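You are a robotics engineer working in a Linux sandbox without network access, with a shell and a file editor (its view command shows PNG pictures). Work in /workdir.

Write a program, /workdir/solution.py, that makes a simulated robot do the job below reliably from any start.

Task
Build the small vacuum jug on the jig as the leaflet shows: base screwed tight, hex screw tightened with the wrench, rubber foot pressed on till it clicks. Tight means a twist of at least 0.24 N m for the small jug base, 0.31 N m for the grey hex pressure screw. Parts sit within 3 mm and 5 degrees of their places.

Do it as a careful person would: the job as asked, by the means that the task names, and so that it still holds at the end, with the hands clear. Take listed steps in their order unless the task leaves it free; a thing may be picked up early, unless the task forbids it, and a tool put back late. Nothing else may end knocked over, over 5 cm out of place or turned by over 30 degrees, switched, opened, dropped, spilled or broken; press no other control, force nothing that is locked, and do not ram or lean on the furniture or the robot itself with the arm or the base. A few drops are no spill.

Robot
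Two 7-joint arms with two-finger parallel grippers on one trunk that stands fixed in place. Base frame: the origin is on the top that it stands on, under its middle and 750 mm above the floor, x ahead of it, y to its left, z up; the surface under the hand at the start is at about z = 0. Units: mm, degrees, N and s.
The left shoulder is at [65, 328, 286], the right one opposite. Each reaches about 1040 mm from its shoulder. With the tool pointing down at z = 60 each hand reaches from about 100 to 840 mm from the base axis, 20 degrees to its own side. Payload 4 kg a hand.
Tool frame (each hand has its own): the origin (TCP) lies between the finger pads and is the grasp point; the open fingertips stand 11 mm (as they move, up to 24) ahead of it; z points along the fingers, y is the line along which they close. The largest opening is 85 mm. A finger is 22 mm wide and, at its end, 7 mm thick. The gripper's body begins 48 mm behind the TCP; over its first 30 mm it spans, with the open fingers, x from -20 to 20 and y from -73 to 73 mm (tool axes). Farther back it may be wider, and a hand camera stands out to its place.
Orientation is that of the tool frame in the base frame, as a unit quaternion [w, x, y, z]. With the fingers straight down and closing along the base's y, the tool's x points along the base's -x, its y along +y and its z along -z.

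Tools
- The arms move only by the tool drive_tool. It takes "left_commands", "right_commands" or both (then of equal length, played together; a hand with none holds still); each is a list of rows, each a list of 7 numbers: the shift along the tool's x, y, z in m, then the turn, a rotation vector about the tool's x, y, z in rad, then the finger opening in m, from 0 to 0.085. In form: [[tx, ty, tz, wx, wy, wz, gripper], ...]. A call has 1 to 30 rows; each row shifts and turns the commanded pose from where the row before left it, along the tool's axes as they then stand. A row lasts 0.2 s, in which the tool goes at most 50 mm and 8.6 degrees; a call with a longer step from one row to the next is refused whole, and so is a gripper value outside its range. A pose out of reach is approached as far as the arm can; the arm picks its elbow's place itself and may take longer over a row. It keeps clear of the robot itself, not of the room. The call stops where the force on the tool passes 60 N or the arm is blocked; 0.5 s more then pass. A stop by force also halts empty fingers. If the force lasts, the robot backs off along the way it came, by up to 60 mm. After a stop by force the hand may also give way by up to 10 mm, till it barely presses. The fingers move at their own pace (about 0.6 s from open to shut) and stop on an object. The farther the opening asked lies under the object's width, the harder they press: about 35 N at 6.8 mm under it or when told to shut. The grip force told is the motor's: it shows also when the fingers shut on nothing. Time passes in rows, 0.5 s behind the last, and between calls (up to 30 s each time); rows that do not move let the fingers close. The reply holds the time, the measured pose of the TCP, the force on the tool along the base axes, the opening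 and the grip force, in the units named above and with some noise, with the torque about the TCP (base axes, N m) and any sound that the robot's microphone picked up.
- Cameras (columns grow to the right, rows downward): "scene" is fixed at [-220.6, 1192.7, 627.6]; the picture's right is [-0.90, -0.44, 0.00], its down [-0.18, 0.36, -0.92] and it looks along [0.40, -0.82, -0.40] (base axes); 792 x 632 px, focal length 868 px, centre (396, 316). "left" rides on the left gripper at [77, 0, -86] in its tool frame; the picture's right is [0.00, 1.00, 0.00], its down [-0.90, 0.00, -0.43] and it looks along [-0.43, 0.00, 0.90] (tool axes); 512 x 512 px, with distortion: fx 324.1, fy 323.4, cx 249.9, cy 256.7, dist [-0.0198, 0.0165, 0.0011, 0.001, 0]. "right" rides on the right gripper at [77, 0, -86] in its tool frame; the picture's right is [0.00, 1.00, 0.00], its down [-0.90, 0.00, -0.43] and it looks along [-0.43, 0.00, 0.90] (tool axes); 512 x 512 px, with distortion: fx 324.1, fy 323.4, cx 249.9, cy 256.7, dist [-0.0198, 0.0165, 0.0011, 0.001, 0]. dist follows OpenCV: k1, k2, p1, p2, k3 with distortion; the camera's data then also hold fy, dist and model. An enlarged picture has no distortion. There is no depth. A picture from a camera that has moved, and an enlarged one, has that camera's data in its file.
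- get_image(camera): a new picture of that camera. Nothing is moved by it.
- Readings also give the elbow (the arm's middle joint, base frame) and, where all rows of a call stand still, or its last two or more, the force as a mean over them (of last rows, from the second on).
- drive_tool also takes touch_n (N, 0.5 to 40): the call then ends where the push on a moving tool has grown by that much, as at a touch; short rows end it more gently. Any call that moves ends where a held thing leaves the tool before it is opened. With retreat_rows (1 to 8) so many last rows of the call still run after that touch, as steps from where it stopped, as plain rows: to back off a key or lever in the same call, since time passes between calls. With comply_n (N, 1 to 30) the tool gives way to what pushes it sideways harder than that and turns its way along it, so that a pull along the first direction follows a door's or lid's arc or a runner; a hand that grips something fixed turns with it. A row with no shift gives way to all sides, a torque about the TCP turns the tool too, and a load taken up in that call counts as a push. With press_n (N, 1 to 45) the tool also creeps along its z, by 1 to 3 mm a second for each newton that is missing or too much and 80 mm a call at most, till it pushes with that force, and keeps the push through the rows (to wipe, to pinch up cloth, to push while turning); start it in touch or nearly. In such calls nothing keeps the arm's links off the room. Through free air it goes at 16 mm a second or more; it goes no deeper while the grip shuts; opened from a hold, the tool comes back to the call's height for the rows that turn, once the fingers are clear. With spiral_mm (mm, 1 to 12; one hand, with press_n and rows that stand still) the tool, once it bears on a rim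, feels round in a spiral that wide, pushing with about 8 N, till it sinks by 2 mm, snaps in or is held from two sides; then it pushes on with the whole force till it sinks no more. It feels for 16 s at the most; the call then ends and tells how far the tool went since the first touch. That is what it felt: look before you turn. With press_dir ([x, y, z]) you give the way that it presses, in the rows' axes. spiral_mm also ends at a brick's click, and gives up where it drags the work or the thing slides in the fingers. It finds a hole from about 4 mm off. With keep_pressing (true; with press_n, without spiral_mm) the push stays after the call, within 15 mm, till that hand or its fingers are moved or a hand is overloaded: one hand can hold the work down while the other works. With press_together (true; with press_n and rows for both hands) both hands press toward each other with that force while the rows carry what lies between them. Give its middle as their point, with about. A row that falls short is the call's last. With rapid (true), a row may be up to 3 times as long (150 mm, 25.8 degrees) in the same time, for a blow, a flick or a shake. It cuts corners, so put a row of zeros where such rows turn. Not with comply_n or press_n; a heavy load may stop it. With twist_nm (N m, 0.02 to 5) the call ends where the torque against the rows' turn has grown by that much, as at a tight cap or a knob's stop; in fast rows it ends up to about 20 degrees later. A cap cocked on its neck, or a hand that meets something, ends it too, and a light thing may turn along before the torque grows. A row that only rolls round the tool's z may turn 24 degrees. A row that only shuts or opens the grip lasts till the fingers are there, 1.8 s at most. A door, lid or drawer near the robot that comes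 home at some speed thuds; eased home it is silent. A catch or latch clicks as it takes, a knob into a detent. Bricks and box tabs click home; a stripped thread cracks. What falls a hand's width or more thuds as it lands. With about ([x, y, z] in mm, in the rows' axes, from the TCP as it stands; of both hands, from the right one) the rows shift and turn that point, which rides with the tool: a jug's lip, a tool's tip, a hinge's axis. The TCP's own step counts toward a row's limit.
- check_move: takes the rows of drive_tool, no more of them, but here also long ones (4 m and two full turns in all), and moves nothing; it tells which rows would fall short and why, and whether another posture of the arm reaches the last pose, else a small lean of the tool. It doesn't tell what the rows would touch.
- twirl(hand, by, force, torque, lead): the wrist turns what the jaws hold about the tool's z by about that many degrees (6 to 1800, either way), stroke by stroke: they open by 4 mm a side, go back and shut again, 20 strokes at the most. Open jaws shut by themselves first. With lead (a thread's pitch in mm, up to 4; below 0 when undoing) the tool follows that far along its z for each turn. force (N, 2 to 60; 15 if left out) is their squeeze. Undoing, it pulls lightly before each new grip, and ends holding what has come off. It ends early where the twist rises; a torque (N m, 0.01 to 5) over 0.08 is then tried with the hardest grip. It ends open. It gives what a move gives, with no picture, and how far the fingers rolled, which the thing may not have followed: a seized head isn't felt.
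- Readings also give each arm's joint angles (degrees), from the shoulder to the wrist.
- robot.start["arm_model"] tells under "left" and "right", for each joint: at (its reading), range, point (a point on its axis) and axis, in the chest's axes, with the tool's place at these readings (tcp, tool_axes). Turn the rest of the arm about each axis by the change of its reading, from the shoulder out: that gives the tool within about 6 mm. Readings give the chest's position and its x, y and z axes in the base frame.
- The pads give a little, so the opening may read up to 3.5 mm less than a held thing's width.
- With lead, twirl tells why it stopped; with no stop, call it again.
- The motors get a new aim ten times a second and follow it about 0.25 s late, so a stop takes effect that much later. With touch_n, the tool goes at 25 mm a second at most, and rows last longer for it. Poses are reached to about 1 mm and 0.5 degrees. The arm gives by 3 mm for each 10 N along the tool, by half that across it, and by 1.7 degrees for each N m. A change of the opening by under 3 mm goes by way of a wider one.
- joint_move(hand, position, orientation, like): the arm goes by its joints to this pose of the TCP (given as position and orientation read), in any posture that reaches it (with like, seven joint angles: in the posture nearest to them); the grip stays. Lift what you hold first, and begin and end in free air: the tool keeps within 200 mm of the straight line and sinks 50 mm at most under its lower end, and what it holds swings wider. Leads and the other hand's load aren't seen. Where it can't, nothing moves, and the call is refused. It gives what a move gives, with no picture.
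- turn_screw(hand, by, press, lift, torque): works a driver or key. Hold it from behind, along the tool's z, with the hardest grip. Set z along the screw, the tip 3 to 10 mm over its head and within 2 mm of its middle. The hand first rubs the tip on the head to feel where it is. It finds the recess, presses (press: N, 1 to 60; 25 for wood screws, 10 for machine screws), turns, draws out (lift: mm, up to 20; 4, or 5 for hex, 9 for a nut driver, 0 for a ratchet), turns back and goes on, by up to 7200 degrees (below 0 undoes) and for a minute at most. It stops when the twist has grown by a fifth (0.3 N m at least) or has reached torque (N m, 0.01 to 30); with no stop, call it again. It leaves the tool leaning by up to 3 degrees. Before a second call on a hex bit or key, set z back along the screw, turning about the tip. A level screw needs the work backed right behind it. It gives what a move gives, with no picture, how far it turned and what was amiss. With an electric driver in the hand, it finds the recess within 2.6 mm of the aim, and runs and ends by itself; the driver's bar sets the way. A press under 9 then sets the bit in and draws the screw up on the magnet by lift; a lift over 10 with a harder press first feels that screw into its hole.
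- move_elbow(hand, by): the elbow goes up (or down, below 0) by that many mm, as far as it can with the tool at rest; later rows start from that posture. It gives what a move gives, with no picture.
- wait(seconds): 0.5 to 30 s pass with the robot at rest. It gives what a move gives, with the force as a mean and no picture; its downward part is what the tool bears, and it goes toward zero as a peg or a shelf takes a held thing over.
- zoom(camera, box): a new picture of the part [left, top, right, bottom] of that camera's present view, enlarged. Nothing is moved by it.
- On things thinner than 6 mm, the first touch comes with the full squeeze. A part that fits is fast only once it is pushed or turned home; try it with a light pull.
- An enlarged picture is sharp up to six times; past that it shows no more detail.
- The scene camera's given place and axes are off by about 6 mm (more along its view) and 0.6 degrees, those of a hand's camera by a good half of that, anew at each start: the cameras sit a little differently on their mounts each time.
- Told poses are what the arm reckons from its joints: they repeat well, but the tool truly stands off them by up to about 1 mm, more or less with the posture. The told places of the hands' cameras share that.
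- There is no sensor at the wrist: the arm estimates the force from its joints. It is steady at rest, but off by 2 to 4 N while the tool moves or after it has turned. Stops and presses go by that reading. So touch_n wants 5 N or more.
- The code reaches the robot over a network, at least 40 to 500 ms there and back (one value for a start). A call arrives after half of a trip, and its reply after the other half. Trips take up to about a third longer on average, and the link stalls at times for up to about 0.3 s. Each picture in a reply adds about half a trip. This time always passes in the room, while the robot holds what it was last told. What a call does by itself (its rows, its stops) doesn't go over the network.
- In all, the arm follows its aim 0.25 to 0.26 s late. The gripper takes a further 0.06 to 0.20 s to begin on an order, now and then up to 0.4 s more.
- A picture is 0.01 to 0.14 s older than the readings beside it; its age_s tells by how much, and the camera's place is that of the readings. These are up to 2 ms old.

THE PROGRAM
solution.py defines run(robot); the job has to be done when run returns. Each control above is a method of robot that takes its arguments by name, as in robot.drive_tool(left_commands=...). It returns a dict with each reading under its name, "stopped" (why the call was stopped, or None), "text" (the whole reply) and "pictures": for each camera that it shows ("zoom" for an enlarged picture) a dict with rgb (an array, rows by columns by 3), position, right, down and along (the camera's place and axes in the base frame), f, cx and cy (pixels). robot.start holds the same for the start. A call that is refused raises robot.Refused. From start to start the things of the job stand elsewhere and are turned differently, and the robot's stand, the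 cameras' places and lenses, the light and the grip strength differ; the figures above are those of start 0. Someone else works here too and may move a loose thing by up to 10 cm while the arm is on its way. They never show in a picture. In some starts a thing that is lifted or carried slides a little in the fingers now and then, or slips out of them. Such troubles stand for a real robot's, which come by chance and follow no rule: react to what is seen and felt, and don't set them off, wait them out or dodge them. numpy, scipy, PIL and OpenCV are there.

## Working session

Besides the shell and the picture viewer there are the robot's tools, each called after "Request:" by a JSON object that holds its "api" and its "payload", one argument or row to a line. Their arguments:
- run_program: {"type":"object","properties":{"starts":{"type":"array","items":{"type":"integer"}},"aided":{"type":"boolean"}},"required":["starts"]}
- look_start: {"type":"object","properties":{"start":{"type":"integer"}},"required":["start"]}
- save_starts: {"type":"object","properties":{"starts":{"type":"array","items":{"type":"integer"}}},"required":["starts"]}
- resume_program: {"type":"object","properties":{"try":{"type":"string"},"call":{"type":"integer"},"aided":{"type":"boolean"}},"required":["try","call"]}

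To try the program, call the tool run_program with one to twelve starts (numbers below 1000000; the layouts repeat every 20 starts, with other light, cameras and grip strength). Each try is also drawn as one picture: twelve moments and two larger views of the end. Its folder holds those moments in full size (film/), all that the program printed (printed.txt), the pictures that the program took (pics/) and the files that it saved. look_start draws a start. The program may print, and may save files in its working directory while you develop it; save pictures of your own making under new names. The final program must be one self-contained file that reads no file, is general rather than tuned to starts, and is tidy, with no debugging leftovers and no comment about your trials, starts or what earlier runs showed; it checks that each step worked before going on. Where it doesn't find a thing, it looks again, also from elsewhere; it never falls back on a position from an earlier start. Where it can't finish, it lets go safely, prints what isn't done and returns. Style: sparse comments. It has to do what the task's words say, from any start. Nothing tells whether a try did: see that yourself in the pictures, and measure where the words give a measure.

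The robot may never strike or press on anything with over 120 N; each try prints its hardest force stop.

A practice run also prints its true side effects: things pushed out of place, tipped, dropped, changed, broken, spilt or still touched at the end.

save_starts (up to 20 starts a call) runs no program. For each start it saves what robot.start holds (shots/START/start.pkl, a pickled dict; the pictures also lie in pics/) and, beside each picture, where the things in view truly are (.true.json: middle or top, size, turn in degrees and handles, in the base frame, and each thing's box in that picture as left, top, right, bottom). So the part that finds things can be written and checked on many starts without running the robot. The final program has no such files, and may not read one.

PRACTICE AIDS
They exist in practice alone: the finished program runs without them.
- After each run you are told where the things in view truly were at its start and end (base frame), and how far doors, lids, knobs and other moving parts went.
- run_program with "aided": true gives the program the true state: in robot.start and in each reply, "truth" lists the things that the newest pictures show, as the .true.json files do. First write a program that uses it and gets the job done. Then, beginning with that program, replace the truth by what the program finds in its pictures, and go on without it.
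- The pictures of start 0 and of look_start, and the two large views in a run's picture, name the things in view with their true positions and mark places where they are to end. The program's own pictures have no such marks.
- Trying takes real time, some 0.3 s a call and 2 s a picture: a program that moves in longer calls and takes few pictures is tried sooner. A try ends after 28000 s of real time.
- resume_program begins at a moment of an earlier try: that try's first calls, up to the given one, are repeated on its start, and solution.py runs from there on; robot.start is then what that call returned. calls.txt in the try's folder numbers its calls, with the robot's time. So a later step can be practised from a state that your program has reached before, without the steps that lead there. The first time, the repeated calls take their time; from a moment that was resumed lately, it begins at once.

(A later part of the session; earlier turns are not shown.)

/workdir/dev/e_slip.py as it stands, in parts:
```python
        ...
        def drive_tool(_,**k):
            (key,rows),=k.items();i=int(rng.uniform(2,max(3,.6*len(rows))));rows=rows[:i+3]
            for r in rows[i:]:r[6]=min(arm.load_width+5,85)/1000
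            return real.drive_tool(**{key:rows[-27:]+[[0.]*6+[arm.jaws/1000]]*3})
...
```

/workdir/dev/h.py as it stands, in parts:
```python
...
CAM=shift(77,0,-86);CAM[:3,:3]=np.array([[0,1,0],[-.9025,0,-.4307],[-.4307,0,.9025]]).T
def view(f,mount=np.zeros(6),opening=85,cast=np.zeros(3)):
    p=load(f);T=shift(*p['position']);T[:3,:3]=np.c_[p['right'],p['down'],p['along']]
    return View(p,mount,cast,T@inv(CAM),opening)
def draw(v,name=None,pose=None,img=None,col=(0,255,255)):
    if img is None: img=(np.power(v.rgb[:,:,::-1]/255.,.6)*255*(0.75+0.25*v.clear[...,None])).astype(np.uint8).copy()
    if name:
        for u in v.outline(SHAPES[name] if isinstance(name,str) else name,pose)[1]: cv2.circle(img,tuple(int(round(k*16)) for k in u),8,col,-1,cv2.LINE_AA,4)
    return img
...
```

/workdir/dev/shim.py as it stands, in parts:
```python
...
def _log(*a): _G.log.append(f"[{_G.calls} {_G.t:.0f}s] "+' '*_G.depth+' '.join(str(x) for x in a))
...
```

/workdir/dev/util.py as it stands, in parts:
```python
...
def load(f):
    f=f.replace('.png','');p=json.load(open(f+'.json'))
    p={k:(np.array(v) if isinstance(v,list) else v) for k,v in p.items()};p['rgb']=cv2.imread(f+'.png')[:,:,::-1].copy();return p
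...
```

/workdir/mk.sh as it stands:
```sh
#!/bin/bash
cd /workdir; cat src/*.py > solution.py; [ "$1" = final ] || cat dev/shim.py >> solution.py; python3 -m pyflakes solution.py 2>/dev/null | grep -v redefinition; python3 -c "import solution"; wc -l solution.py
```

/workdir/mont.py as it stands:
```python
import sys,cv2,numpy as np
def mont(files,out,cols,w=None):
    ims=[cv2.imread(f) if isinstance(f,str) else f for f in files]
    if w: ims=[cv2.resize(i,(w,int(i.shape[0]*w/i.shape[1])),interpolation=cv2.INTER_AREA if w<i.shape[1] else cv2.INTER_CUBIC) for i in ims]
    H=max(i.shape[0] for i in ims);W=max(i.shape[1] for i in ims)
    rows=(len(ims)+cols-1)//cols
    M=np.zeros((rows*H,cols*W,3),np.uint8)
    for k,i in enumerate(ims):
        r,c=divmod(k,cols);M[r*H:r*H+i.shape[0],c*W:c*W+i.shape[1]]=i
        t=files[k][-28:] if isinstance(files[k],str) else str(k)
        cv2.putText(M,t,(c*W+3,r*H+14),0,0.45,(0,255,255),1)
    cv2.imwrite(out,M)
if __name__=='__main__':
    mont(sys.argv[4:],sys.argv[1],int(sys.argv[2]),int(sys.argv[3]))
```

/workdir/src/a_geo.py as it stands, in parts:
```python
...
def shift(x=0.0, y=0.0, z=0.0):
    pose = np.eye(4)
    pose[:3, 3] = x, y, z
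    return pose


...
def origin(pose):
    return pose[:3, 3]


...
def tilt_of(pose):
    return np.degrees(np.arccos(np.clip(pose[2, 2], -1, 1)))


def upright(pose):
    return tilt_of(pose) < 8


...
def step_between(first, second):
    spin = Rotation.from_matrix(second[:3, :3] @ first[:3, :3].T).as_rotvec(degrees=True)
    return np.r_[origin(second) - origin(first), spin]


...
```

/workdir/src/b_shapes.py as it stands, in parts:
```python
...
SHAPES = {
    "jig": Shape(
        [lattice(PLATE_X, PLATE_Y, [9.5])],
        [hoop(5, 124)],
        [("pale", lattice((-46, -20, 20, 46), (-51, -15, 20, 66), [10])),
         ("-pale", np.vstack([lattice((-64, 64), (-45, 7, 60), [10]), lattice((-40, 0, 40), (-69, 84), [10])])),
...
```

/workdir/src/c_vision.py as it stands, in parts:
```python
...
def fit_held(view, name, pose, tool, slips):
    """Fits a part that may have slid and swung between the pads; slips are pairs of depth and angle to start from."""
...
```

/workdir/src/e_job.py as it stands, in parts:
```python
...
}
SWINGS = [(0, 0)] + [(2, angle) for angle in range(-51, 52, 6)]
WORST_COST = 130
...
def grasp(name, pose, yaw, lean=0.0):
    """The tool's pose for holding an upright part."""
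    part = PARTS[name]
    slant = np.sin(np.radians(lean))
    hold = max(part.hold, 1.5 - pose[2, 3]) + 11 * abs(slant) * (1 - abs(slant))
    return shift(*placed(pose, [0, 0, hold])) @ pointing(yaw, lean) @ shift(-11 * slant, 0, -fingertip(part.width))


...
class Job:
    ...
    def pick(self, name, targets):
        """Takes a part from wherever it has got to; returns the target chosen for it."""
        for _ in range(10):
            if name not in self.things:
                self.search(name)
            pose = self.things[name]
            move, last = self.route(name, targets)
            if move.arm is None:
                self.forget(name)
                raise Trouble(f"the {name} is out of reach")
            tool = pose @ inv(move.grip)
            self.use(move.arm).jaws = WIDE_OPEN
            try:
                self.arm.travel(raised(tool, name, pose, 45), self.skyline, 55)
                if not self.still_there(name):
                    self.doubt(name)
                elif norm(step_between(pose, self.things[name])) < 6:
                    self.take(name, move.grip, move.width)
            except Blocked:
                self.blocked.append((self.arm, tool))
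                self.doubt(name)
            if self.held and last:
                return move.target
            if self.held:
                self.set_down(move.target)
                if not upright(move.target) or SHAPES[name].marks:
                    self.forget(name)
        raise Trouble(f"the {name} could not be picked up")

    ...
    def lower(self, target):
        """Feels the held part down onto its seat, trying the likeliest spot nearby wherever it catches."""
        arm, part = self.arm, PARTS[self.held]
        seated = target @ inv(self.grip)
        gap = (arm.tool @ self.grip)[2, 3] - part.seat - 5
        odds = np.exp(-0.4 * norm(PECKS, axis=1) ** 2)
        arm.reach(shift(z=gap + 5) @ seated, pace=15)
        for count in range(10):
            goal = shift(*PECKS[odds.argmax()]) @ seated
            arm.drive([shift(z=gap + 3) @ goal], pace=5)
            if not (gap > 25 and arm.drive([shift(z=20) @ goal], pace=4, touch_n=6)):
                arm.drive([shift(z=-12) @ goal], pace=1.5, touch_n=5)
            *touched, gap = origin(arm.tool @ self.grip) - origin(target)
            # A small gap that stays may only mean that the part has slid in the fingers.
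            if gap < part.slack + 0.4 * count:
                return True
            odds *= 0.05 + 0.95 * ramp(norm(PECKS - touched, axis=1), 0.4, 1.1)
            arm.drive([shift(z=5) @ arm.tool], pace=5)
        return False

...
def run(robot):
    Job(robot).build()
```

```bash
cd /workdir && cp solution.py dev/sol_050_final.py && cp -r src src_v7 && grep -c "_G\b" solution.py
```

```text
0
```

Request:
{"api": "run_program", "payload": {
  "starts": [400,401,402,403,404,405,406,407,408,409,410,411]
}}

```text
start 400: the program ran to its end; ended at 975 s after 499 calls; force stops 0; side effects: none; picture: runs/050_start400/film.png
truly, at the start (base frame, mm): small jug shell middle [295.0, 240.0, 53.0], turned 17.0 degrees; small seal ring middle [385.0, 486.0, 37.0], turned -90.0 degrees; small glass liner middle [378.0, 275.0, 29.0], turned -174.0 degrees; red rubber cushion middle [485.0, 370.0, 7.0], turned 145.0 degrees; small jug base middle [294.0, -4.0, 38.0], turned -98.0 degrees; grey hex pressure screw middle [272.0, -89.0, 11.0], turned 160.0 degrees; grey rubber foot middle [397.0, -298.0, 11.0], turned -42.0 degrees; bench socket wrench middle [448.0, -107.0, 36.0], turned -91.0 degrees; leaflet middle [593.0, 79.0, 133.0], turned -89.0 degrees; box of cushions middle [655.0, 610.0, 30.0], turned -85.0 degrees
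truly, at the end (base frame, mm): small jug shell middle [324.0, 152.0, 63.0], turned -92.0 degrees; small seal ring middle [324.0, 140.0, 26.0], turned -131.0 degrees; small glass liner middle [324.0, 140.0, 95.0], turned 137.0 degrees; red rubber cushion middle [324.0, 139.0, 159.0], turned 99.0 degrees; small jug base middle [324.0, 140.0, 144.0], turned -81.0 degrees; grey rubber foot middle [324.0, 140.0, 185.0], turned 18.0 degrees
The jug is built.

start 401: the program ran to its end; ended at 912 s after 479 calls; force stops 0; side effects: none; picture: runs/050_start401/film.png
truly, at the start (base frame, mm): small jug shell middle [379.0, 82.0, 53.0], turned 41.0 degrees; small seal ring middle [385.0, 286.0, 37.0], turned -90.0 degrees; small glass liner middle [498.0, 293.0, 66.0], turned 16.0 degrees; red rubber cushion middle [291.0, 266.0, 7.0], turned 124.0 degrees; small jug base middle [181.0, -60.0, 38.0], turned 53.0 degrees; grey hex pressure screw middle [299.0, -450.0, 11.0], turned 169.0 degrees; grey rubber foot middle [170.0, -334.0, 11.0], turned 17.0 degrees; bench socket wrench middle [401.0, -274.0, 36.0], turned -119.0 degrees; leaflet middle [609.0, -134.0, 133.0], turned -87.0 degrees; box of rubber feet middle [645.0, -520.0, 35.0], turned -94.0 degrees
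truly, at the end (base frame, mm): small jug shell middle [324.0, -48.0, 63.0], turned -92.0 degrees; small seal ring middle [324.0, -60.0, 26.0], turned -136.0 degrees; small glass liner middle [324.0, -60.0, 95.0], turned -49.0 degrees; red rubber cushion middle [324.0, -61.0, 159.0], turned 98.0 degrees; small jug base middle [324.0, -60.0, 144.0], turned 31.0 degrees; grey rubber foot middle [324.0, -60.0, 185.0], turned -23.0 degrees; bench socket wrench middle [397.0, -273.0, 36.0], turned -119.0 degrees
Trying again: a part slipped out of the fingers.
The jug is built.

start 402: the program ran to its end; ended at 1017 s after 509 calls; force stops 0; side effects: none; picture: runs/050_start402/film.png
truly, at the start (base frame, mm): small jug shell middle [235.0, 137.0, 53.0], turned 23.0 degrees; small seal ring middle [385.0, 386.0, 37.0], turned -90.0 degrees; small glass liner middle [273.0, 329.0, 66.0], turned 13.0 degrees; red rubber cushion middle [487.0, 422.0, 7.0], turned -5.0 degrees; small jug base middle [307.0, -104.0, 38.0], turned -171.0 degrees; grey hex pressure screw middle [393.0, -67.0, 11.0], turned 4.0 degrees; grey rubber foot middle [142.0, -252.0, 11.0], turned -100.0 degrees; leaflet middle [563.0, 112.0, 133.0], turned -96.0 degrees; bench socket wrench middle [407.0, -263.0, 36.0], turned -70.0 degrees
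truly, at the end (base frame, mm): small jug shell middle [324.0, 52.0, 63.0], turned -92.0 degrees; small seal ring middle [325.0, 41.0, 26.0], turned -177.0 degrees; small glass liner middle [325.0, 40.0, 95.0], turned -12.0 degrees; red rubber cushion middle [324.0, 40.0, 159.0], turned -72.0 degrees; small jug base middle [324.0, 40.0, 144.0], turned -174.0 degrees; grey hex pressure screw middle [324.0, 40.0, 178.0], turned -88.0 degrees; grey rubber foot middle [324.0, 40.0, 185.0], turned -120.0 degrees; bench socket wrench middle [408.0, -264.0, 36.0], turned -70.0 degrees
The jug is built.

start 403: the program ran to its end; ended at 906 s after 443 calls; force stops 0; side effects: none; picture: runs/050_start403/film.png
truly, at the start (base frame, mm): small jug shell middle [253.0, 355.0, 53.0], turned -90.0 degrees; small seal ring middle [385.0, 286.0, 37.0], turned -90.0 degrees; small glass liner middle [211.0, 210.0, 66.0], turned 41.0 degrees; red rubber cushion middle [272.0, 121.0, 7.0], turned -142.0 degrees; small jug base middle [162.0, -69.0, 38.0], turned 111.0 degrees; grey rubber foot middle [137.0, -214.0, 11.0], turned -34.0 degrees; leaflet middle [553.0, -28.0, 133.0], turned -91.0 degrees; bench socket wrench middle [369.0, -277.0, 36.0], turned -108.0 degrees
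truly, at the end (base frame, mm): small jug shell middle [324.0, -48.0, 63.0], turned -92.0 degrees; small seal ring middle [324.0, -60.0, 26.0], turned -117.0 degrees; small glass liner middle [324.0, -60.0, 95.0], turned 17.0 degrees; red rubber cushion middle [324.0, -60.0, 159.0], turned -169.0 degrees; small jug base middle [324.0, -60.0, 144.0], turned 88.0 degrees; grey rubber foot middle [324.0, -60.0, 185.0], turned -34.0 degrees; bench socket wrench middle [369.0, -277.0, 36.0], turned -108.0 degrees
The jug is built.

start 404: the program ran to its end; ended at 2023 s after 968 calls; force stops 0; side effects: none; picture: runs/050_start404/film.png
truly, at the start (base frame, mm): small jug shell middle [69.0, 197.0, 53.0], turned 111.0 degrees; small seal ring middle [335.0, 336.0, 37.0], turned -90.0 degrees; small glass liner middle [366.0, -168.0, 66.0], turned -135.0 degrees; red rubber cushion middle [338.0, 151.0, 7.0], turned -83.0 degrees; small jug base middle [128.0, 2.0, 38.0], turned 41.0 degrees; grey hex pressure screw middle [163.0, -271.0, 11.0], turned -172.0 degrees; grey rubber foot middle [332.0, -464.0, 11.0], turned -140.0 degrees; leaflet middle [569.0, -10.0, 133.0], turned -90.0 degrees; box of rubber feet middle [595.0, -470.0, 35.0], turned -94.0 degrees; bench socket wrench middle [241.0, -231.0, 36.0], turned -83.0 degrees
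truly, at the end (base frame, mm): small jug shell middle [276.0, -3.0, 79.0], turned -82.0 degrees; small seal ring middle [275.0, -10.0, 41.0], turned -157.0 degrees; small glass liner middle [281.0, -18.0, 110.0], turned -102.0 degrees; red rubber cushion middle [287.0, -28.0, 173.0], turned -89.0 degrees; small jug base middle [286.0, -25.0, 157.0], turned 65.0 degrees; grey hex pressure screw middle [195.0, 160.0, 11.0], turned -48.0 degrees; grey rubber foot middle [332.0, -464.0, 11.0], turned -140.0 degrees; bench socket wrench middle [241.0, -231.0, 36.0], turned -83.0 degrees; box of rubber feet middle [595.0, -470.0, 35.0], turned -94.0 degrees
Trying again: a part slipped out of the fingers.
Trying again: the left hand did not get where it was sent.
Trying again: the screw does not go into its place.
Trying again: the screw does not go into its place.
Trying again: the screw does not go into its place.
Stopped: the screw does not go into its place. Not done: screw in the base, screw started, wrench on the screw, screw tightened, wrench off the screw, screw checked, foot on the base, foot pressed home, wrench put back.

start 405: the program ran to its end; ended at 943 s after 434 calls; force stops 0; side effects: none; picture: runs/050_start405/film.png
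truly, at the start (base frame, mm): small jug shell middle [152.0, 97.0, 53.0], turned 150.0 degrees; small seal ring middle [385.0, 286.0, 37.0], turned -90.0 degrees; small glass liner middle [358.0, 112.0, 66.0], turned 72.0 degrees; red rubber cushion middle [217.0, 1.0, 7.0], turned 174.0 degrees; small jug base middle [201.0, -240.0, 38.0], turned 109.0 degrees; grey hex pressure screw middle [198.0, -445.0, 11.0], turned -151.0 degrees; grey rubber foot middle [199.0, -86.0, 11.0], turned -27.0 degrees; bench socket wrench middle [334.0, -274.0, 36.0], turned -98.0 degrees; leaflet middle [566.0, -76.0, 133.0], turned -85.0 degrees
truly, at the end (base frame, mm): small jug shell middle [325.0, -48.0, 63.0], turned -92.0 degrees; small seal ring middle [324.0, -60.0, 26.0], turned -134.0 degrees; small glass liner middle [324.0, -60.0, 95.0], turned 47.0 degrees; red rubber cushion middle [325.0, -60.0, 159.0], turned 146.0 degrees; small jug base middle [324.0, -60.0, 144.0], turned 128.0 degrees; grey rubber foot middle [324.0, -60.0, 185.0], turned -46.0 degrees; bench socket wrench middle [334.0, -276.0, 36.0], turned -98.0 degrees
The jug is built.

start 406: the program ran to its end; ended at 978 s after 438 calls; force stops 0; side effects: none; picture: runs/050_start406/film.png
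truly, at the start (base frame, mm): small jug shell middle [382.0, 119.0, 53.0], turned 134.0 degrees; small seal ring middle [385.0, 286.0, 37.0], turned -90.0 degrees; small glass liner middle [139.0, 192.0, 66.0], turned 174.0 degrees; red rubber cushion middle [207.0, 82.0, 7.0], turned -155.0 degrees; small jug base middle [321.0, -310.0, 38.0], turned -109.0 degrees; grey hex pressure screw middle [318.0, -204.0, 11.0], turned -98.0 degrees; grey rubber foot middle [274.0, -429.0, 11.0], turned -151.0 degrees; leaflet middle [596.0, 43.0, 133.0], turned -95.0 degrees; bench socket wrench middle [442.0, -311.0, 36.0], turned -108.0 degrees; box of rubber feet middle [645.0, -520.0, 35.0], turned -94.0 degrees; box of cushions middle [655.0, 410.0, 30.0], turned -85.0 degrees
truly, at the end (base frame, mm): small jug shell middle [324.0, -48.0, 63.0], turned -92.0 degrees; small seal ring middle [325.0, -60.0, 26.0], turned -134.0 degrees; small jug base middle [324.0, -60.0, 144.0], turned -71.0 degrees; grey rubber foot middle [324.0, -60.0, 185.0], turned -111.0 degrees; bench socket wrench middle [444.0, -309.0, 36.0], turned -107.0 degrees
The jug is built.

start 407: the program ran to its end; ended at 981 s after 471 calls; force stops 0; side effects: none; picture: runs/050_start407/film.png
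truly, at the start (base frame, mm): small jug shell middle [343.0, 201.0, 53.0], turned 121.0 degrees; small seal ring middle [385.0, 386.0, 37.0], turned -90.0 degrees; small glass liner middle [444.0, 71.0, 66.0], turned 47.0 degrees; red rubber cushion middle [196.0, 150.0, 7.0], turned -81.0 degrees; small jug base middle [234.0, -144.0, 38.0], turned -139.0 degrees; grey hex pressure screw middle [243.0, -4.0, 11.0], turned -93.0 degrees; grey rubber foot middle [242.0, -286.0, 11.0], turned -64.0 degrees; bench socket wrench middle [408.0, -245.0, 36.0], turned -79.0 degrees; leaflet middle [615.0, 47.0, 133.0], turned -90.0 degrees
truly, at the end (base frame, mm): small jug shell middle [324.0, 52.0, 63.0], turned -92.0 degrees; small seal ring middle [325.0, 40.0, 26.0], turned -155.0 degrees; small glass liner middle [325.0, 40.0, 95.0], turned 21.0 degrees; red rubber cushion middle [325.0, 40.0, 159.0], turned -105.0 degrees; small jug base middle [324.0, 40.0, 144.0], turned -143.0 degrees; grey hex pressure screw middle [324.0, 40.0, 178.0], turned -67.0 degrees; grey rubber foot middle [324.0, 40.0, 185.0], turned -44.0 degrees; bench socket wrench middle [407.0, -245.0, 36.0], turned -79.0 degrees
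The jug is built.

start 408: the program ran to its end; ended at 1540 s after 705 calls; force stops 0; side effects: none; picture: runs/050_start408/film.png
truly, at the start (base frame, mm): small jug shell middle [495.0, 329.0, 53.0], turned -63.0 degrees; small seal ring middle [385.0, 286.0, 37.0], turned -90.0 degrees; small glass liner middle [122.0, 234.0, 66.0], turned 30.0 degrees; red rubber cushion middle [293.0, 106.0, 7.0], turned -144.0 degrees; small jug base middle [432.0, -67.0, 38.0], turned 121.0 degrees; grey hex pressure screw middle [291.0, -339.0, 11.0], turned -25.0 degrees; grey rubber foot middle [299.0, -487.0, 11.0], turned 104.0 degrees; leaflet middle [594.0, 1.0, 133.0], turned -90.0 degrees; bench socket wrench middle [446.0, -321.0, 36.0], turned -96.0 degrees; box of cushions middle [655.0, 410.0, 30.0], turned -85.0 degrees
truly, at the end (base frame, mm): small jug shell middle [324.0, -48.0, 63.0], turned -92.0 degrees; small seal ring middle [324.0, -60.0, 26.0], turned -123.0 degrees; red rubber cushion middle [325.0, -60.0, 159.0], turned -170.0 degrees; small jug base middle [324.0, -60.0, 144.0], turned 142.0 degrees; grey rubber foot middle [324.0, -60.0, 185.0], turned 72.0 degrees; bench socket wrench middle [447.0, -319.0, 36.0], turned -96.0 degrees
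Trying again: a part slipped out of the fingers.
Trying again: the foot does not go into its place.
The jug is built.

start 409: the program ran to its end; ended at 1094 s after 534 calls; force stops 0; side effects: none; picture: runs/050_start409/film.png
truly, at the start (base frame, mm): small jug shell middle [182.0, 56.0, 53.0], turned -112.0 degrees; small seal ring middle [335.0, 436.0, 37.0], turned -90.0 degrees; small glass liner middle [271.0, 273.0, 66.0], turned 143.0 degrees; red rubber cushion middle [394.0, 140.0, 7.0], turned -52.0 degrees; small jug base middle [137.0, 240.0, 38.0], turned -95.0 degrees; grey hex pressure screw middle [378.0, 40.0, 11.0], turned 169.0 degrees; grey rubber foot middle [246.0, -278.0, 11.0], turned -81.0 degrees; bench socket wrench middle [394.0, -117.0, 36.0], turned -101.0 degrees; leaflet middle [561.0, 107.0, 133.0], turned -90.0 degrees; box of cushions middle [605.0, 560.0, 30.0], turned -85.0 degrees
truly, at the end (base frame, mm): small jug shell middle [274.0, 102.0, 63.0], turned -92.0 degrees; small seal ring middle [274.0, 90.0, 26.0], turned -172.0 degrees; small glass liner middle [274.0, 90.0, 95.0], turned 119.0 degrees; red rubber cushion middle [274.0, 90.0, 159.0], turned -77.0 degrees; small jug base middle [274.0, 90.0, 144.0], turned -77.0 degrees; grey hex pressure screw middle [274.0, 90.0, 178.0], turned 114.0 degrees; grey rubber foot middle [274.0, 90.0, 185.0], turned -61.0 degrees
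The jug is built.

start 410: the program ran to its end; ended at 1145 s after 566 calls; force stops 0; side effects: none; picture: runs/050_start410/film.png
truly, at the start (base frame, mm): small jug shell middle [446.0, 32.0, 53.0], turned -120.0 degrees; small seal ring middle [385.0, 286.0, 37.0], turned -90.0 degrees; small glass liner middle [498.0, 289.0, 66.0], turned 91.0 degrees; red rubber cushion middle [221.0, 108.0, 7.0], turned -96.0 degrees; small jug base middle [448.0, -120.0, 38.0], turned 149.0 degrees; grey hex pressure screw middle [276.0, -446.0, 11.0], turned 68.0 degrees; grey rubber foot middle [186.0, -337.0, 11.0], turned -72.0 degrees; bench socket wrench middle [357.0, -342.0, 36.0], turned -87.0 degrees; leaflet middle [619.0, -60.0, 133.0], turned -90.0 degrees; box of rubber feet middle [645.0, -520.0, 35.0], turned -94.0 degrees; box of cushions middle [655.0, 410.0, 30.0], turned -85.0 degrees
truly, at the end (base frame, mm): small jug shell middle [325.0, -48.0, 63.0], turned -92.0 degrees; small seal ring middle [325.0, -59.0, 26.0], turned -110.0 degrees; small glass liner middle [324.0, -60.0, 95.0], turned 28.0 degrees; small jug base middle [324.0, -60.0, 144.0], turned 167.0 degrees; grey rubber foot middle [324.0, -60.0, 185.0], turned 3.0 degrees
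Trying again: a part slipped out of the fingers.
The jug is built.

start 411: the program ran to its end; ended at 895 s after 501 calls; force stops 0; side effects: none; picture: runs/050_start411/film.png
truly, at the start (base frame, mm): small jug shell middle [100.0, 107.0, 53.0], turned -12.0 degrees; small seal ring middle [385.0, 286.0, 37.0], turned -90.0 degrees; small glass liner middle [456.0, 404.0, 66.0], turned -34.0 degrees; red rubber cushion middle [361.0, 104.0, 7.0], turned -105.0 degrees; small jug base middle [155.0, -143.0, 38.0], turned 47.0 degrees; grey hex pressure screw middle [194.0, -386.0, 11.0], turned -156.0 degrees; grey rubber foot middle [411.0, -123.0, 11.0], turned 169.0 degrees; leaflet middle [586.0, -40.0, 133.0], turned -84.0 degrees; bench socket wrench middle [398.0, -305.0, 36.0], turned -100.0 degrees
truly, at the end (base frame, mm): small jug shell middle [325.0, -48.0, 63.0], turned -92.0 degrees; small seal ring middle [325.0, -60.0, 26.0], turned -138.0 degrees; small glass liner middle [325.0, -60.0, 95.0], turned -120.0 degrees; red rubber cushion middle [325.0, -60.0, 159.0], turned -130.0 degrees; small jug base middle [324.0, -60.0, 144.0], turned 64.0 degrees; grey rubber foot middle [324.0, -60.0, 185.0], turned -151.0 degrees; bench socket wrench middle [400.0, -304.0, 36.0], turned -100.0 degrees
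The jug is built.
```

View /workdir/runs/050_start404/film.png

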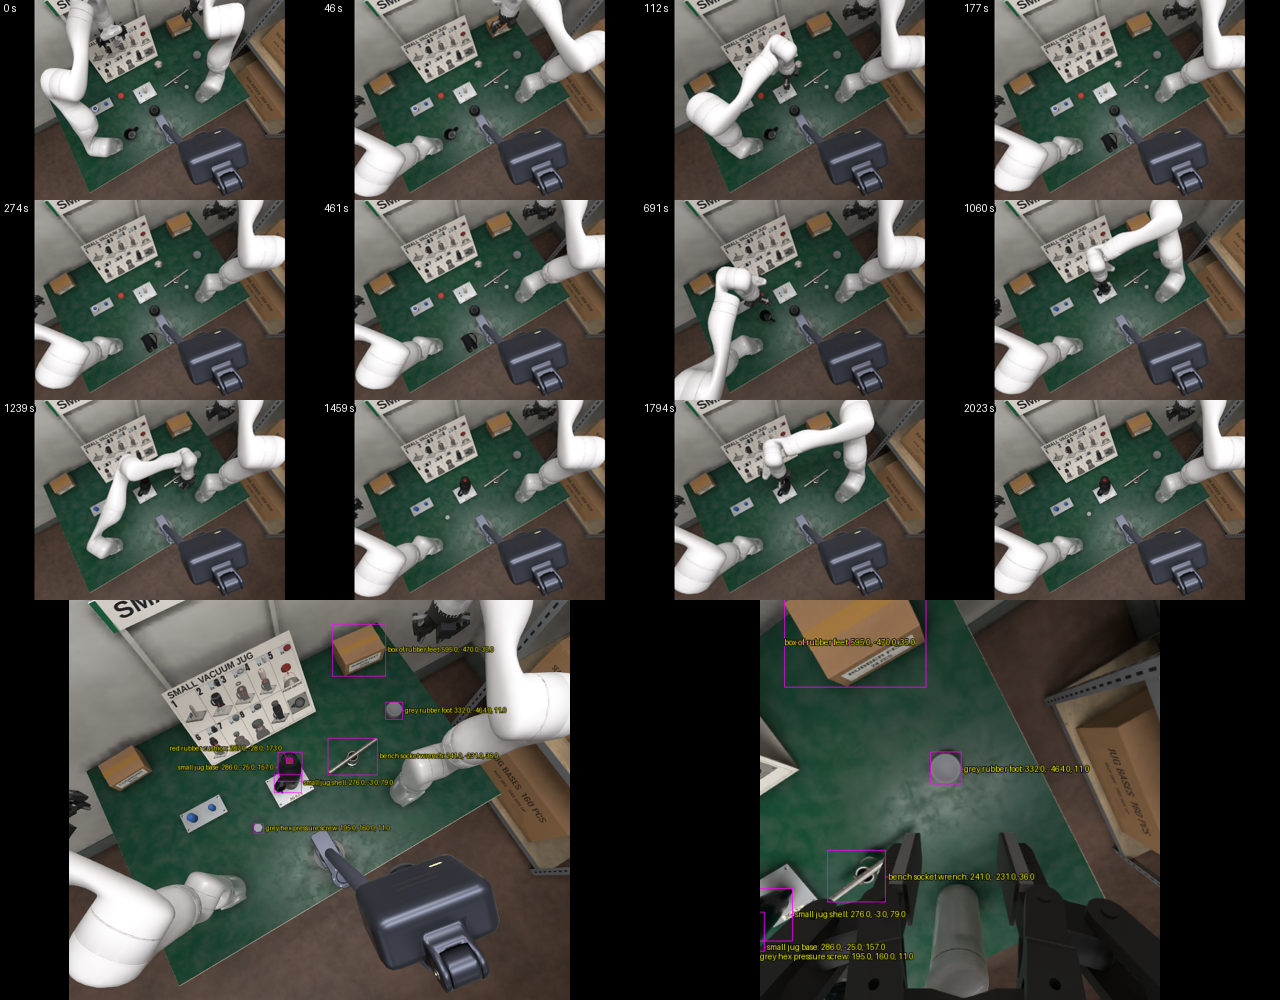

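```bash
cd /workdir; ls runs/050_start404; awk '{printf "%s:%s:%s ", $1,$2,substr($4,1,1)}' runs/050_start404/calls.txt | tr ' ' '\n' | grep -v ":d$" | sed -n '17,130p' | tr '\n' ' '; ls runs/050_start404/pics | grep png | wc -l; head -3 runs/050_start404/calls.txt
```

```text
calls.txt
film
film.png
pics
printed.txt
solution.py
40:94.1:z 42:97.3:z 44:100.5:z 49:123.3:j 54:133.8:z 67:162.4:z 69:164.8:z 71:167.3:z 75:187.4:z 77:189.9:z 79:192.4:z 82:223.5:j 91:248.4:j 95:259.0:z 97:261.4:z 99:263.8:z 104:285.6:z 106:288.0:z 108:290.4:z 111:321.6:j 122:353.0:z 124:355.4:z 126:357.9:z 132:379.6:z 134:382.0:z 136:384.4:z 139:414.3:j 149:446.8:z 151:449.2:z 153:451.6:z 158:472.4:z 160:474.8:z 162:477.2:z 165:513.7:j 170:526.1:z 187:570.0:j 190:578.0:z 192:580.4:z 194:583.0:z 196:591.7:z 198:594.1:z 200:596.5:z 204:632.6:m 206:635.6:z 214:656.5:z 225:681.9:j 227:688.3:z 230:691.5:z 232:693.9:z 234:702.1:z 236:704.7:z 238:707.2:z 243:726.4:z 249:742.5:z 251:745.0:z 253:747.4:z 256:756.4:z 258:758.8:z 260:761.3:z 265:780.0:z 272:792.8:z 282:810.7:z 285:814.5:z 287:816.7:z 289:818.9:z 294:835.2:z 301:848.1:z 306:855.9:z 312:868.8:z 320:881.0:z 330:898.2:z 339:925.2:z 346:936.9:z 354:948.0:z 363:974.0:z 369:984.5:z 370:985.2:z 378:999.2:z 388:1026.9:w 389:1028.5:w 390:1030.3:w 392:1033.3:w 393:1034.9:w 394:1036.5:w 401:1058.6:w 402:1060.2:w 403:1061.8:w 405:1065.3:w 406:1066.9:w 407:1068.6:w 414:1092.1:w 415:1093.7:w 416:1095.3:w 418:1098.5:w 419:1100.1:w 420:1101.8:w 432:1119.1:w 433:1120.7:w 434:1122.3:w 436:1125.5:w 437:1127.1:w 438:1128.7:w 447:1151.5:j 451:1166.7:z 458:1177.6:z 459:1178.2:z 506:1253.0:z 508:1255.7:z 510:1258.1:z 513:1265.3:z 516:1268.6:z 518:1271.1:z 521:1307.0:z 535:1342.9:z 141
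1 1.6 s drive_tool
2 9.6 s joint_move
3 10.6 s drive_tool
```

```bash
cd /workdir && python3 - <<'EOF'
import glob,os,subprocess,json
d='runs/050_start404'
fs=sorted(glob.glob(d+'/pics/*zoom.png'),key=lambda f:int(os.path.basename(f).split('_')[0]))
zs=[int(l.split()[0]) for l in open(d+'/calls.txt') if 'zoom' in l]
sel=[f for f,z in zip(fs,zs) if z in (378,451,458,459,506,508,510,521)]
for f in sel:print(f,json.load(open(f[:-4]+'.json'))['position'])
subprocess.run(['python3','mont.py','v/a.png','4','380']+sel)
EOF
sed -n 438,508p runs/050_start404/calls.txt | awk '{printf "%s:%s%s ", $1,$2,substr($4,1,1)}'; ls runs/050_start404/film
```

```text
runs/050_start404/pics/424_zoom.png [283.8, 8.2, 322.9]
runs/050_start404/pics/500_zoom.png [254.5, -260.6, 162.8]
runs/050_start404/pics/508_zoom.png [324.8, -28.6, 319.5]
runs/050_start404/pics/509_zoom.png [324.8, -28.6, 319.5]
runs/050_start404/pics/557_zoom.png [367.0, -364.7, 416.1]
runs/050_start404/pics/559_zoom.png [334.5, -174.7, 417.0]
runs/050_start404/pics/561_zoom.png [187.6, -50.1, 416.2]
runs/050_start404/pics/573_zoom.png [284.6, -243.9, 144.8]
438:1128.7w 439:1129.9d 440:1131.1d 441:1131.9d 442:1132.8d 443:1137.2d 444:1138.7d 445:1144.5d 446:1145.3d 447:1151.5j 448:1158.2d 449:1159.8d 450:1166.6d 451:1166.7z 452:1169.8d 453:1171.1d 454:1172.5d 455:1174.2d 456:1176.7d 457:1177.5d 458:1177.6z 459:1178.2z 460:1179.6d 461:1180.4d 462:1182.2d 463:1185.5d 464:1186.5d 465:1187.3d 466:1189.1d 467:1190.1d 468:1190.9d 469:1192.7d 470:1193.8d 471:1194.6d 472:1196.2d 473:1197.2d 474:1198.0d 475:1199.5d 476:1200.5d 477:1201.3d 478:1203.1d 479:1204.1d 480:1205.0d 481:1206.8d 482:1207.8d 483:1208.7d 484:1210.4d 485:1211.4d 486:1212.2d 487:1214.0d 488:1215.0d 489:1215.9d 490:1217.6d 491:1218.6d 492:1219.5d 493:1220.5d 494:1221.3d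 495:1224.0d 496:1224.8d 497:1232.1d 498:1236.2d 499:1237.7d 500:1238.9d 501:1240.3d 502:1242.0d 503:1248.6d 504:1250.1d 505:1252.9d 506:1253.0z 507:1255.6d 508:1255.7z 00_0s.png
01_46s.png
02_112s.png
03_177s.png
04_274s.png
05_461s.png
06_691s.png
07_1060s.png
08_1239s.png
09_1459s.png
10_1794s.png
11_2023s.png
```

View /workdir/v/a.png

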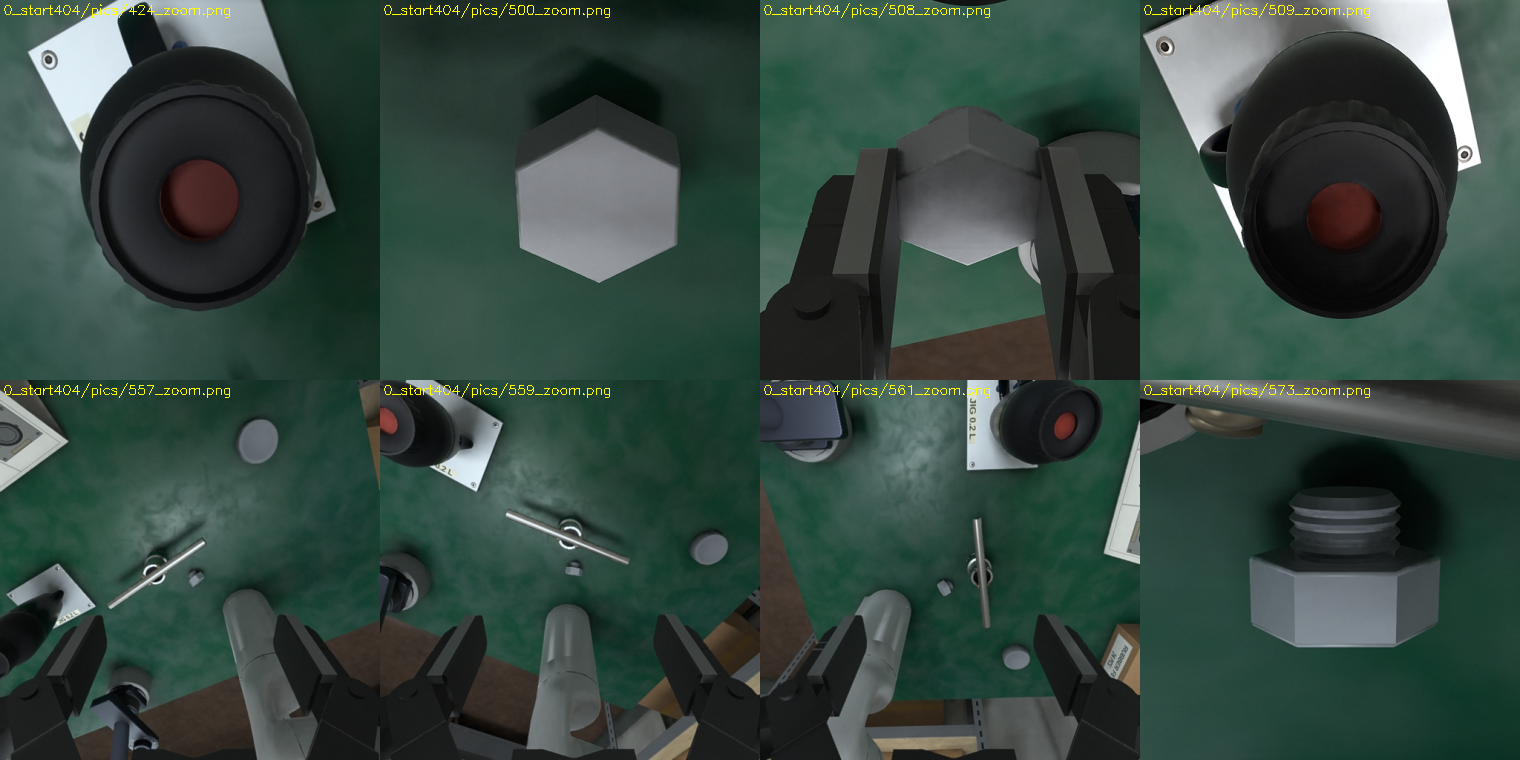

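```bash
cd /workdir && cat > solution.py <<'EOF'
def show(r):
    T=r['truth'];T=T['things'] if isinstance(T,dict) else T
    print(r.get('left_position'),r.get('left_wrist_force'),r.get('left_opening'),r.get('stopped'),[(t['name'][-6:],t['centre'],t['tilt'],t['foot_top_z']) for t in T if t['name'].endswith(('shell','base','screw'))])
def run(robot):
    print(robot.start['left_orientation'],robot.start['left_joint angles']);show(robot.start)
    g=0.0173
    for dz,n,k in ((.0015,12,dict(touch_n=5)),(-.0025,2,{}),(.0015,12,dict(touch_n=5)),(-.0025,2,{}),(-.005,2,{})):
        show(robot.drive_tool(left_commands=[[0,0,dz,0,0,0,g]]*n,**k))
EOF
```

```text
(no output)
```

Request:
{"api": "resume_program", "payload": {
  "try": "050_start404",
  "call": 463,
  "aided": true
}}

```text
start 404: the program ran to its end; ended at 1192 s after 5 calls; force stops 0; side effects: sj screw is still touched; picture: runs/051_start404/film.png
truly, at the start (base frame, mm): small jug shell middle [69.0, 197.0, 53.0], turned 111.0 degrees; small seal ring middle [335.0, 336.0, 37.0], turned -90.0 degrees; small glass liner middle [366.0, -168.0, 66.0], turned -135.0 degrees; red rubber cushion middle [338.0, 151.0, 7.0], turned -83.0 degrees; small jug base middle [128.0, 2.0, 38.0], turned 41.0 degrees; grey hex pressure screw middle [163.0, -271.0, 11.0], turned -172.0 degrees; grey rubber foot middle [332.0, -464.0, 11.0], turned -140.0 degrees; leaflet middle [569.0, -10.0, 133.0], turned -90.0 degrees; box of rubber feet middle [595.0, -470.0, 35.0], turned -94.0 degrees; bench socket wrench middle [241.0, -231.0, 36.0], turned -83.0 degrees
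truly, at the end (base frame, mm): small jug shell middle [275.0, 2.0, 65.0], turned -90.0 degrees; small seal ring middle [274.0, -10.0, 28.0], turned -166.0 degrees; small glass liner middle [275.0, -10.0, 97.0], turned -117.0 degrees; red rubber cushion middle [276.0, -10.0, 162.0], turned -105.0 degrees; small jug base middle [276.0, -11.0, 146.0], turned 56.0 degrees; grey hex pressure screw middle [276.0, -11.0, 196.0], turned 160.0 degrees; grey rubber foot middle [332.0, -464.0, 11.0], turned -140.0 degrees; bench socket wrench middle [241.0, -231.0, 36.0], turned -83.0 degrees; leaflet middle [569.0, -10.0, 133.0], turned -90.0 degrees; box of rubber feet middle [595.0, -470.0, 35.0], turned -94.0 degrees
[-0.018, 0.979, -0.175, -0.101] [20.8, 34.8, -51.3, 91.6, 18.4, 74.2, -54.6]
[277.2, -12.0, 214.7] [0.6, -0.2, -0.8] 26.9 stopped in row 14 (left hand): the force on the tool changed by as much as was asked; the commanded pose now lies on the row's line, as far along as the tool got [(' shell', [275.0, 2.0, 63.0], 0, [10.0, 116.0]), ('g base', [274.0, -10.0, 144.0], 0, [106.0, 181.0]), (' screw', [274.0, -10.0, 182.0], 0, [171.0, 193.0])]
[276.6, -11.6, 215.1] [0.1, -0.4, 1.0] 26.9 stopped in row 3 (left hand): the force on the tool changed by as much as was asked; the commanded pose now lies on the row's line, as far along as the tool got [(' shell', [274.0, 2.0, 63.0], 0, [10.0, 116.0]), ('g base', [273.0, -10.0, 144.0], 0, [106.0, 182.0]), (' screw', [273.0, -10.0, 182.0], 0, [171.0, 193.0])]
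[277.2, -11.7, 218.9] [-0.3, -0.3, -1.7] 26.9 None [(' shell', [274.0, 2.0, 67.0], 0, [14.0, 120.0]), ('g base', [274.0, -9.0, 148.0], 0, [110.0, 186.0]), (' screw', [273.0, -10.0, 186.0], 0, [175.0, 197.0])]
[276.5, -12.1, 215.1] [0.4, 0.7, -0.4] 26.9 stopped in row 7 (left hand): the force on the tool changed by as much as was asked; the commanded pose now lies on the row's line, as far along as the tool got [(' shell', [274.0, 2.0, 63.0], 0, [10.0, 116.0]), ('g base', [273.0, -10.0, 144.0], 0, [106.0, 182.0]), (' screw', [273.0, -10.0, 182.0], 0, [171.0, 193.0])]
[277.1, -11.9, 219.3] [-0.2, 1.1, -3.0] 26.9 None [(' shell', [274.0, 2.0, 67.0], 0, [14.0, 121.0]), ('g base', [274.0, -10.0, 148.0], 0, [110.0, 186.0]), (' screw', [273.0, -10.0, 186.0], 0, [175.0, 197.0])]
[279.3, -12.2, 229.0] [-0.6, 0.3, -3.7] 26.9 None [(' shell', [276.0, 2.0, 77.0], 0, [24.0, 130.0]), ('g base', [275.0, -10.0, 158.0], 0, [120.0, 195.0]), (' screw', [275.0, -10.0, 196.0], 0, [185.0, 207.0])]
```

```bash
cd /workdir && cp dev/sol_050_final.py solution.py
```

```text
(no output)
```

```bash
cd /workdir && cat > dev/t_x.py <<'EOF'
exec(open('/workdir/dev/h.py').read())
f='runs/050_start404/pics/508_zoom.png';v=view(f,opening=27);tool=v.told@inv(CAM)
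g=grasp('screw',shift(z=5),0,10);hand=inv(shift(z=5))@g;pose=tool@inv(hand);print(tilt_of(pose),origin(pose));ims=[draw(v,'screw',pose)]
for dpt in (0,-4,-8,3,7):
    p,s=fit_held(v,'screw',pose,tool,[(dpt,0)]);print(dpt,round(s,2),step_between(pose,p))
    if dpt in(0,7):ims.append(draw(v,'screw',p))
cv2.imwrite('v/b.png',cv2.resize(np.hstack(ims),None,fx=.7,fy=.7))
EOF
python3 dev/t_x.py; python3 - <<'EOF'
import glob,os,subprocess,json
d='runs/050_start408'
fs=sorted(glob.glob(d+'/pics/*zoom.png'),key=lambda f:int(os.path.basename(f).split('_')[0]))
zs=[int(l.split()[0]) for l in open(d+'/calls.txt') if 'zoom' in l]
print([(z,os.path.basename(f)[:3],int(json.load(open(f[:-4]+'.json'))['position'][2])) for f,z in zip(fs,zs) if z>400 and json.load(open(f[:-4]+'.json'))['position'][2]<400])
sel=[f for f,z in zip(fs,zs) if json.load(open(f[:-4]+'.json'))['position'][2]<400][-12:]
subprocess.run(['python3','mont.py','v/a.png','6','250']+sel)
EOF
```

```text
0.2672555765319112 [237.87   3.12 210.52]
0 0.13 [ 1.76 -0.17 -0.   -1.29 -3.52  2.11]
-4 0.12 [ 4.88 -1.04 -0.53 -1.01 -2.73 -1.92]
-8 0.06 [-2.34 -0.55 11.62 -0.52 -1.36 -0.75]
3 0.16 [-1.21 -0.18 -4.43  0.9   2.55  1.72]
7 0.13 [ 1.07  0.84 -3.76  0.78  2.13  0.11]
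[(403, '450', 201), (412, '459', 172), (435, '484', 171), (463, '513', 115), (500, '552', 239), (520, '573', 172), (527, '581', 327), (528, '582', 327), (564, '618', 326), (565, '619', 326), (624, '680', 204), (661, '719', 239), (678, '736', 170), (685, '743', 327), (686, '744', 327), (694, '753', 331)]
```

View /workdir/v/b.png

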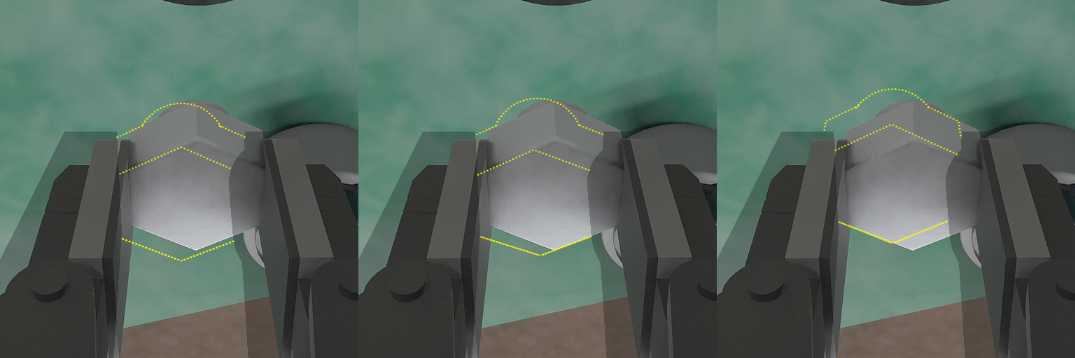

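View /workdir/v/a.png

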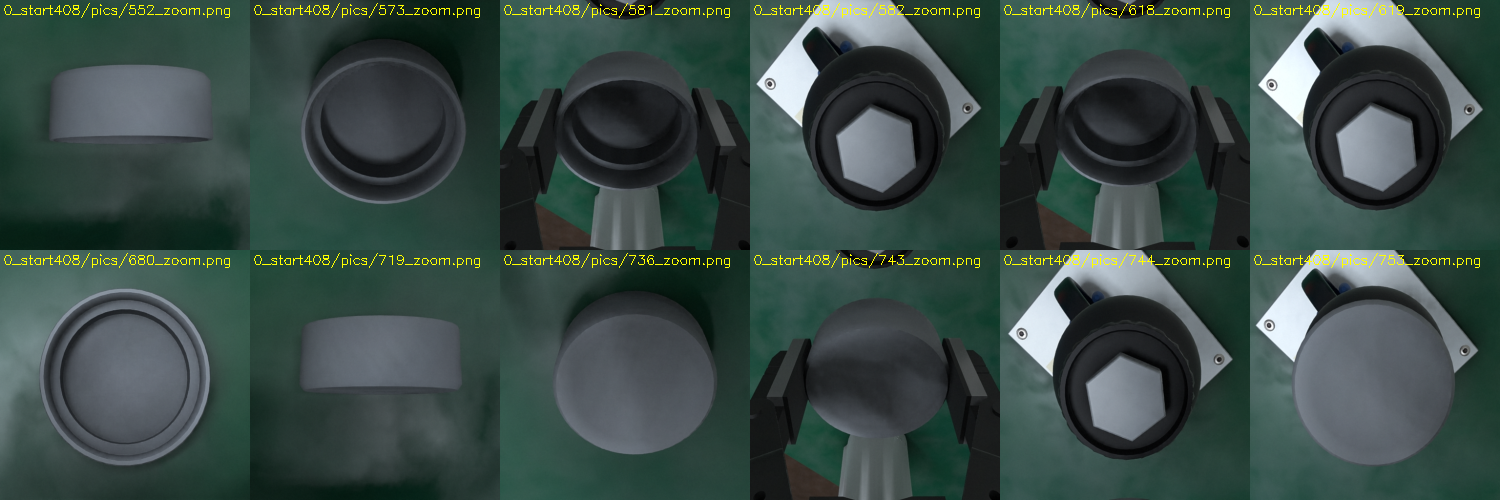

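```bash
cd /workdir && echo "early snaps: $(for f in runs/04*/log.txt; do grep -m1 "snap\|top foot" $f; done | grep -c snap) of $(grep -l snap runs/04*/log.txt | wc -l)"; python3 - <<'EOF' || exit
import sys;sys.path.insert(0,'dev');from ed import *
sub(J,'''            # A small gap that stays may only mean that the part has slid in the fingers.
            if gap < part.slack + 0.4 * count:
''','''            # A gap that stays may be a slide in the fingers, and lifting an engaged thread would lift the jug.
            slide = part.height - part.hold if part.pitch and count > 6 else 0.4 * count
            if gap < part.slack + slide:
''')
sub(J,'''if not upright(move.target) or SHAPES[name].marks:
''','''if not upright(move.target) or name in DECEPTIVE:
''')
sub(J,'''SWINGS = ''','''DECEPTIVE = ("shell", "cushion", "foot")  # once righted, these may face the other way than they seemed to
SWINGS = ''')
EOF
cat > dev/e_gap.py <<'EOF'

_aim=Job.aim;_done=set()
def _a(s,t):
    r=_aim(s,t);d={'base':13,'screw':7}.get(s.held)
    if d and s.held not in _done:_done.add(s.held);s.grip=s.grip@shift(z=d);_log('FAKE',d)
    return r
Job.aim=_a
_st=Job.steps
Job.steps=lambda s:_st(s)[:9]
EOF
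./mk.sh && cat dev/e_gap.py >> solution.py && python3 -c "import solution"
```

```text
early snaps: 4 of 29
1530 solution.py
```

```bash
cd /workdir && cat runs/0[34]*/log.txt | grep -o "heard: [a-z, ]*" | tr ',' '\n' | sed 's/heard://' | sort | uniq -c; python3 - <<'EOF' || exit
import sys;sys.path.insert(0,'dev');from ed import *
sub(J,'if gap < part.slack + slide:','if gap < part.slack + slide or self.held == "foot" and "snap" in arm.heard:')
EOF
./mk.sh && cat dev/e_gap.py >> solution.py && python3 -c "import solution" && grep -n '"snap"' solution.py
```

```text
     62  snap
     71  thud
1530 solution.py
1181:            if gap < part.slack + slide or self.held == "foot" and "snap" in arm.heard:
1329:            if "snap" in arm.heard:
```

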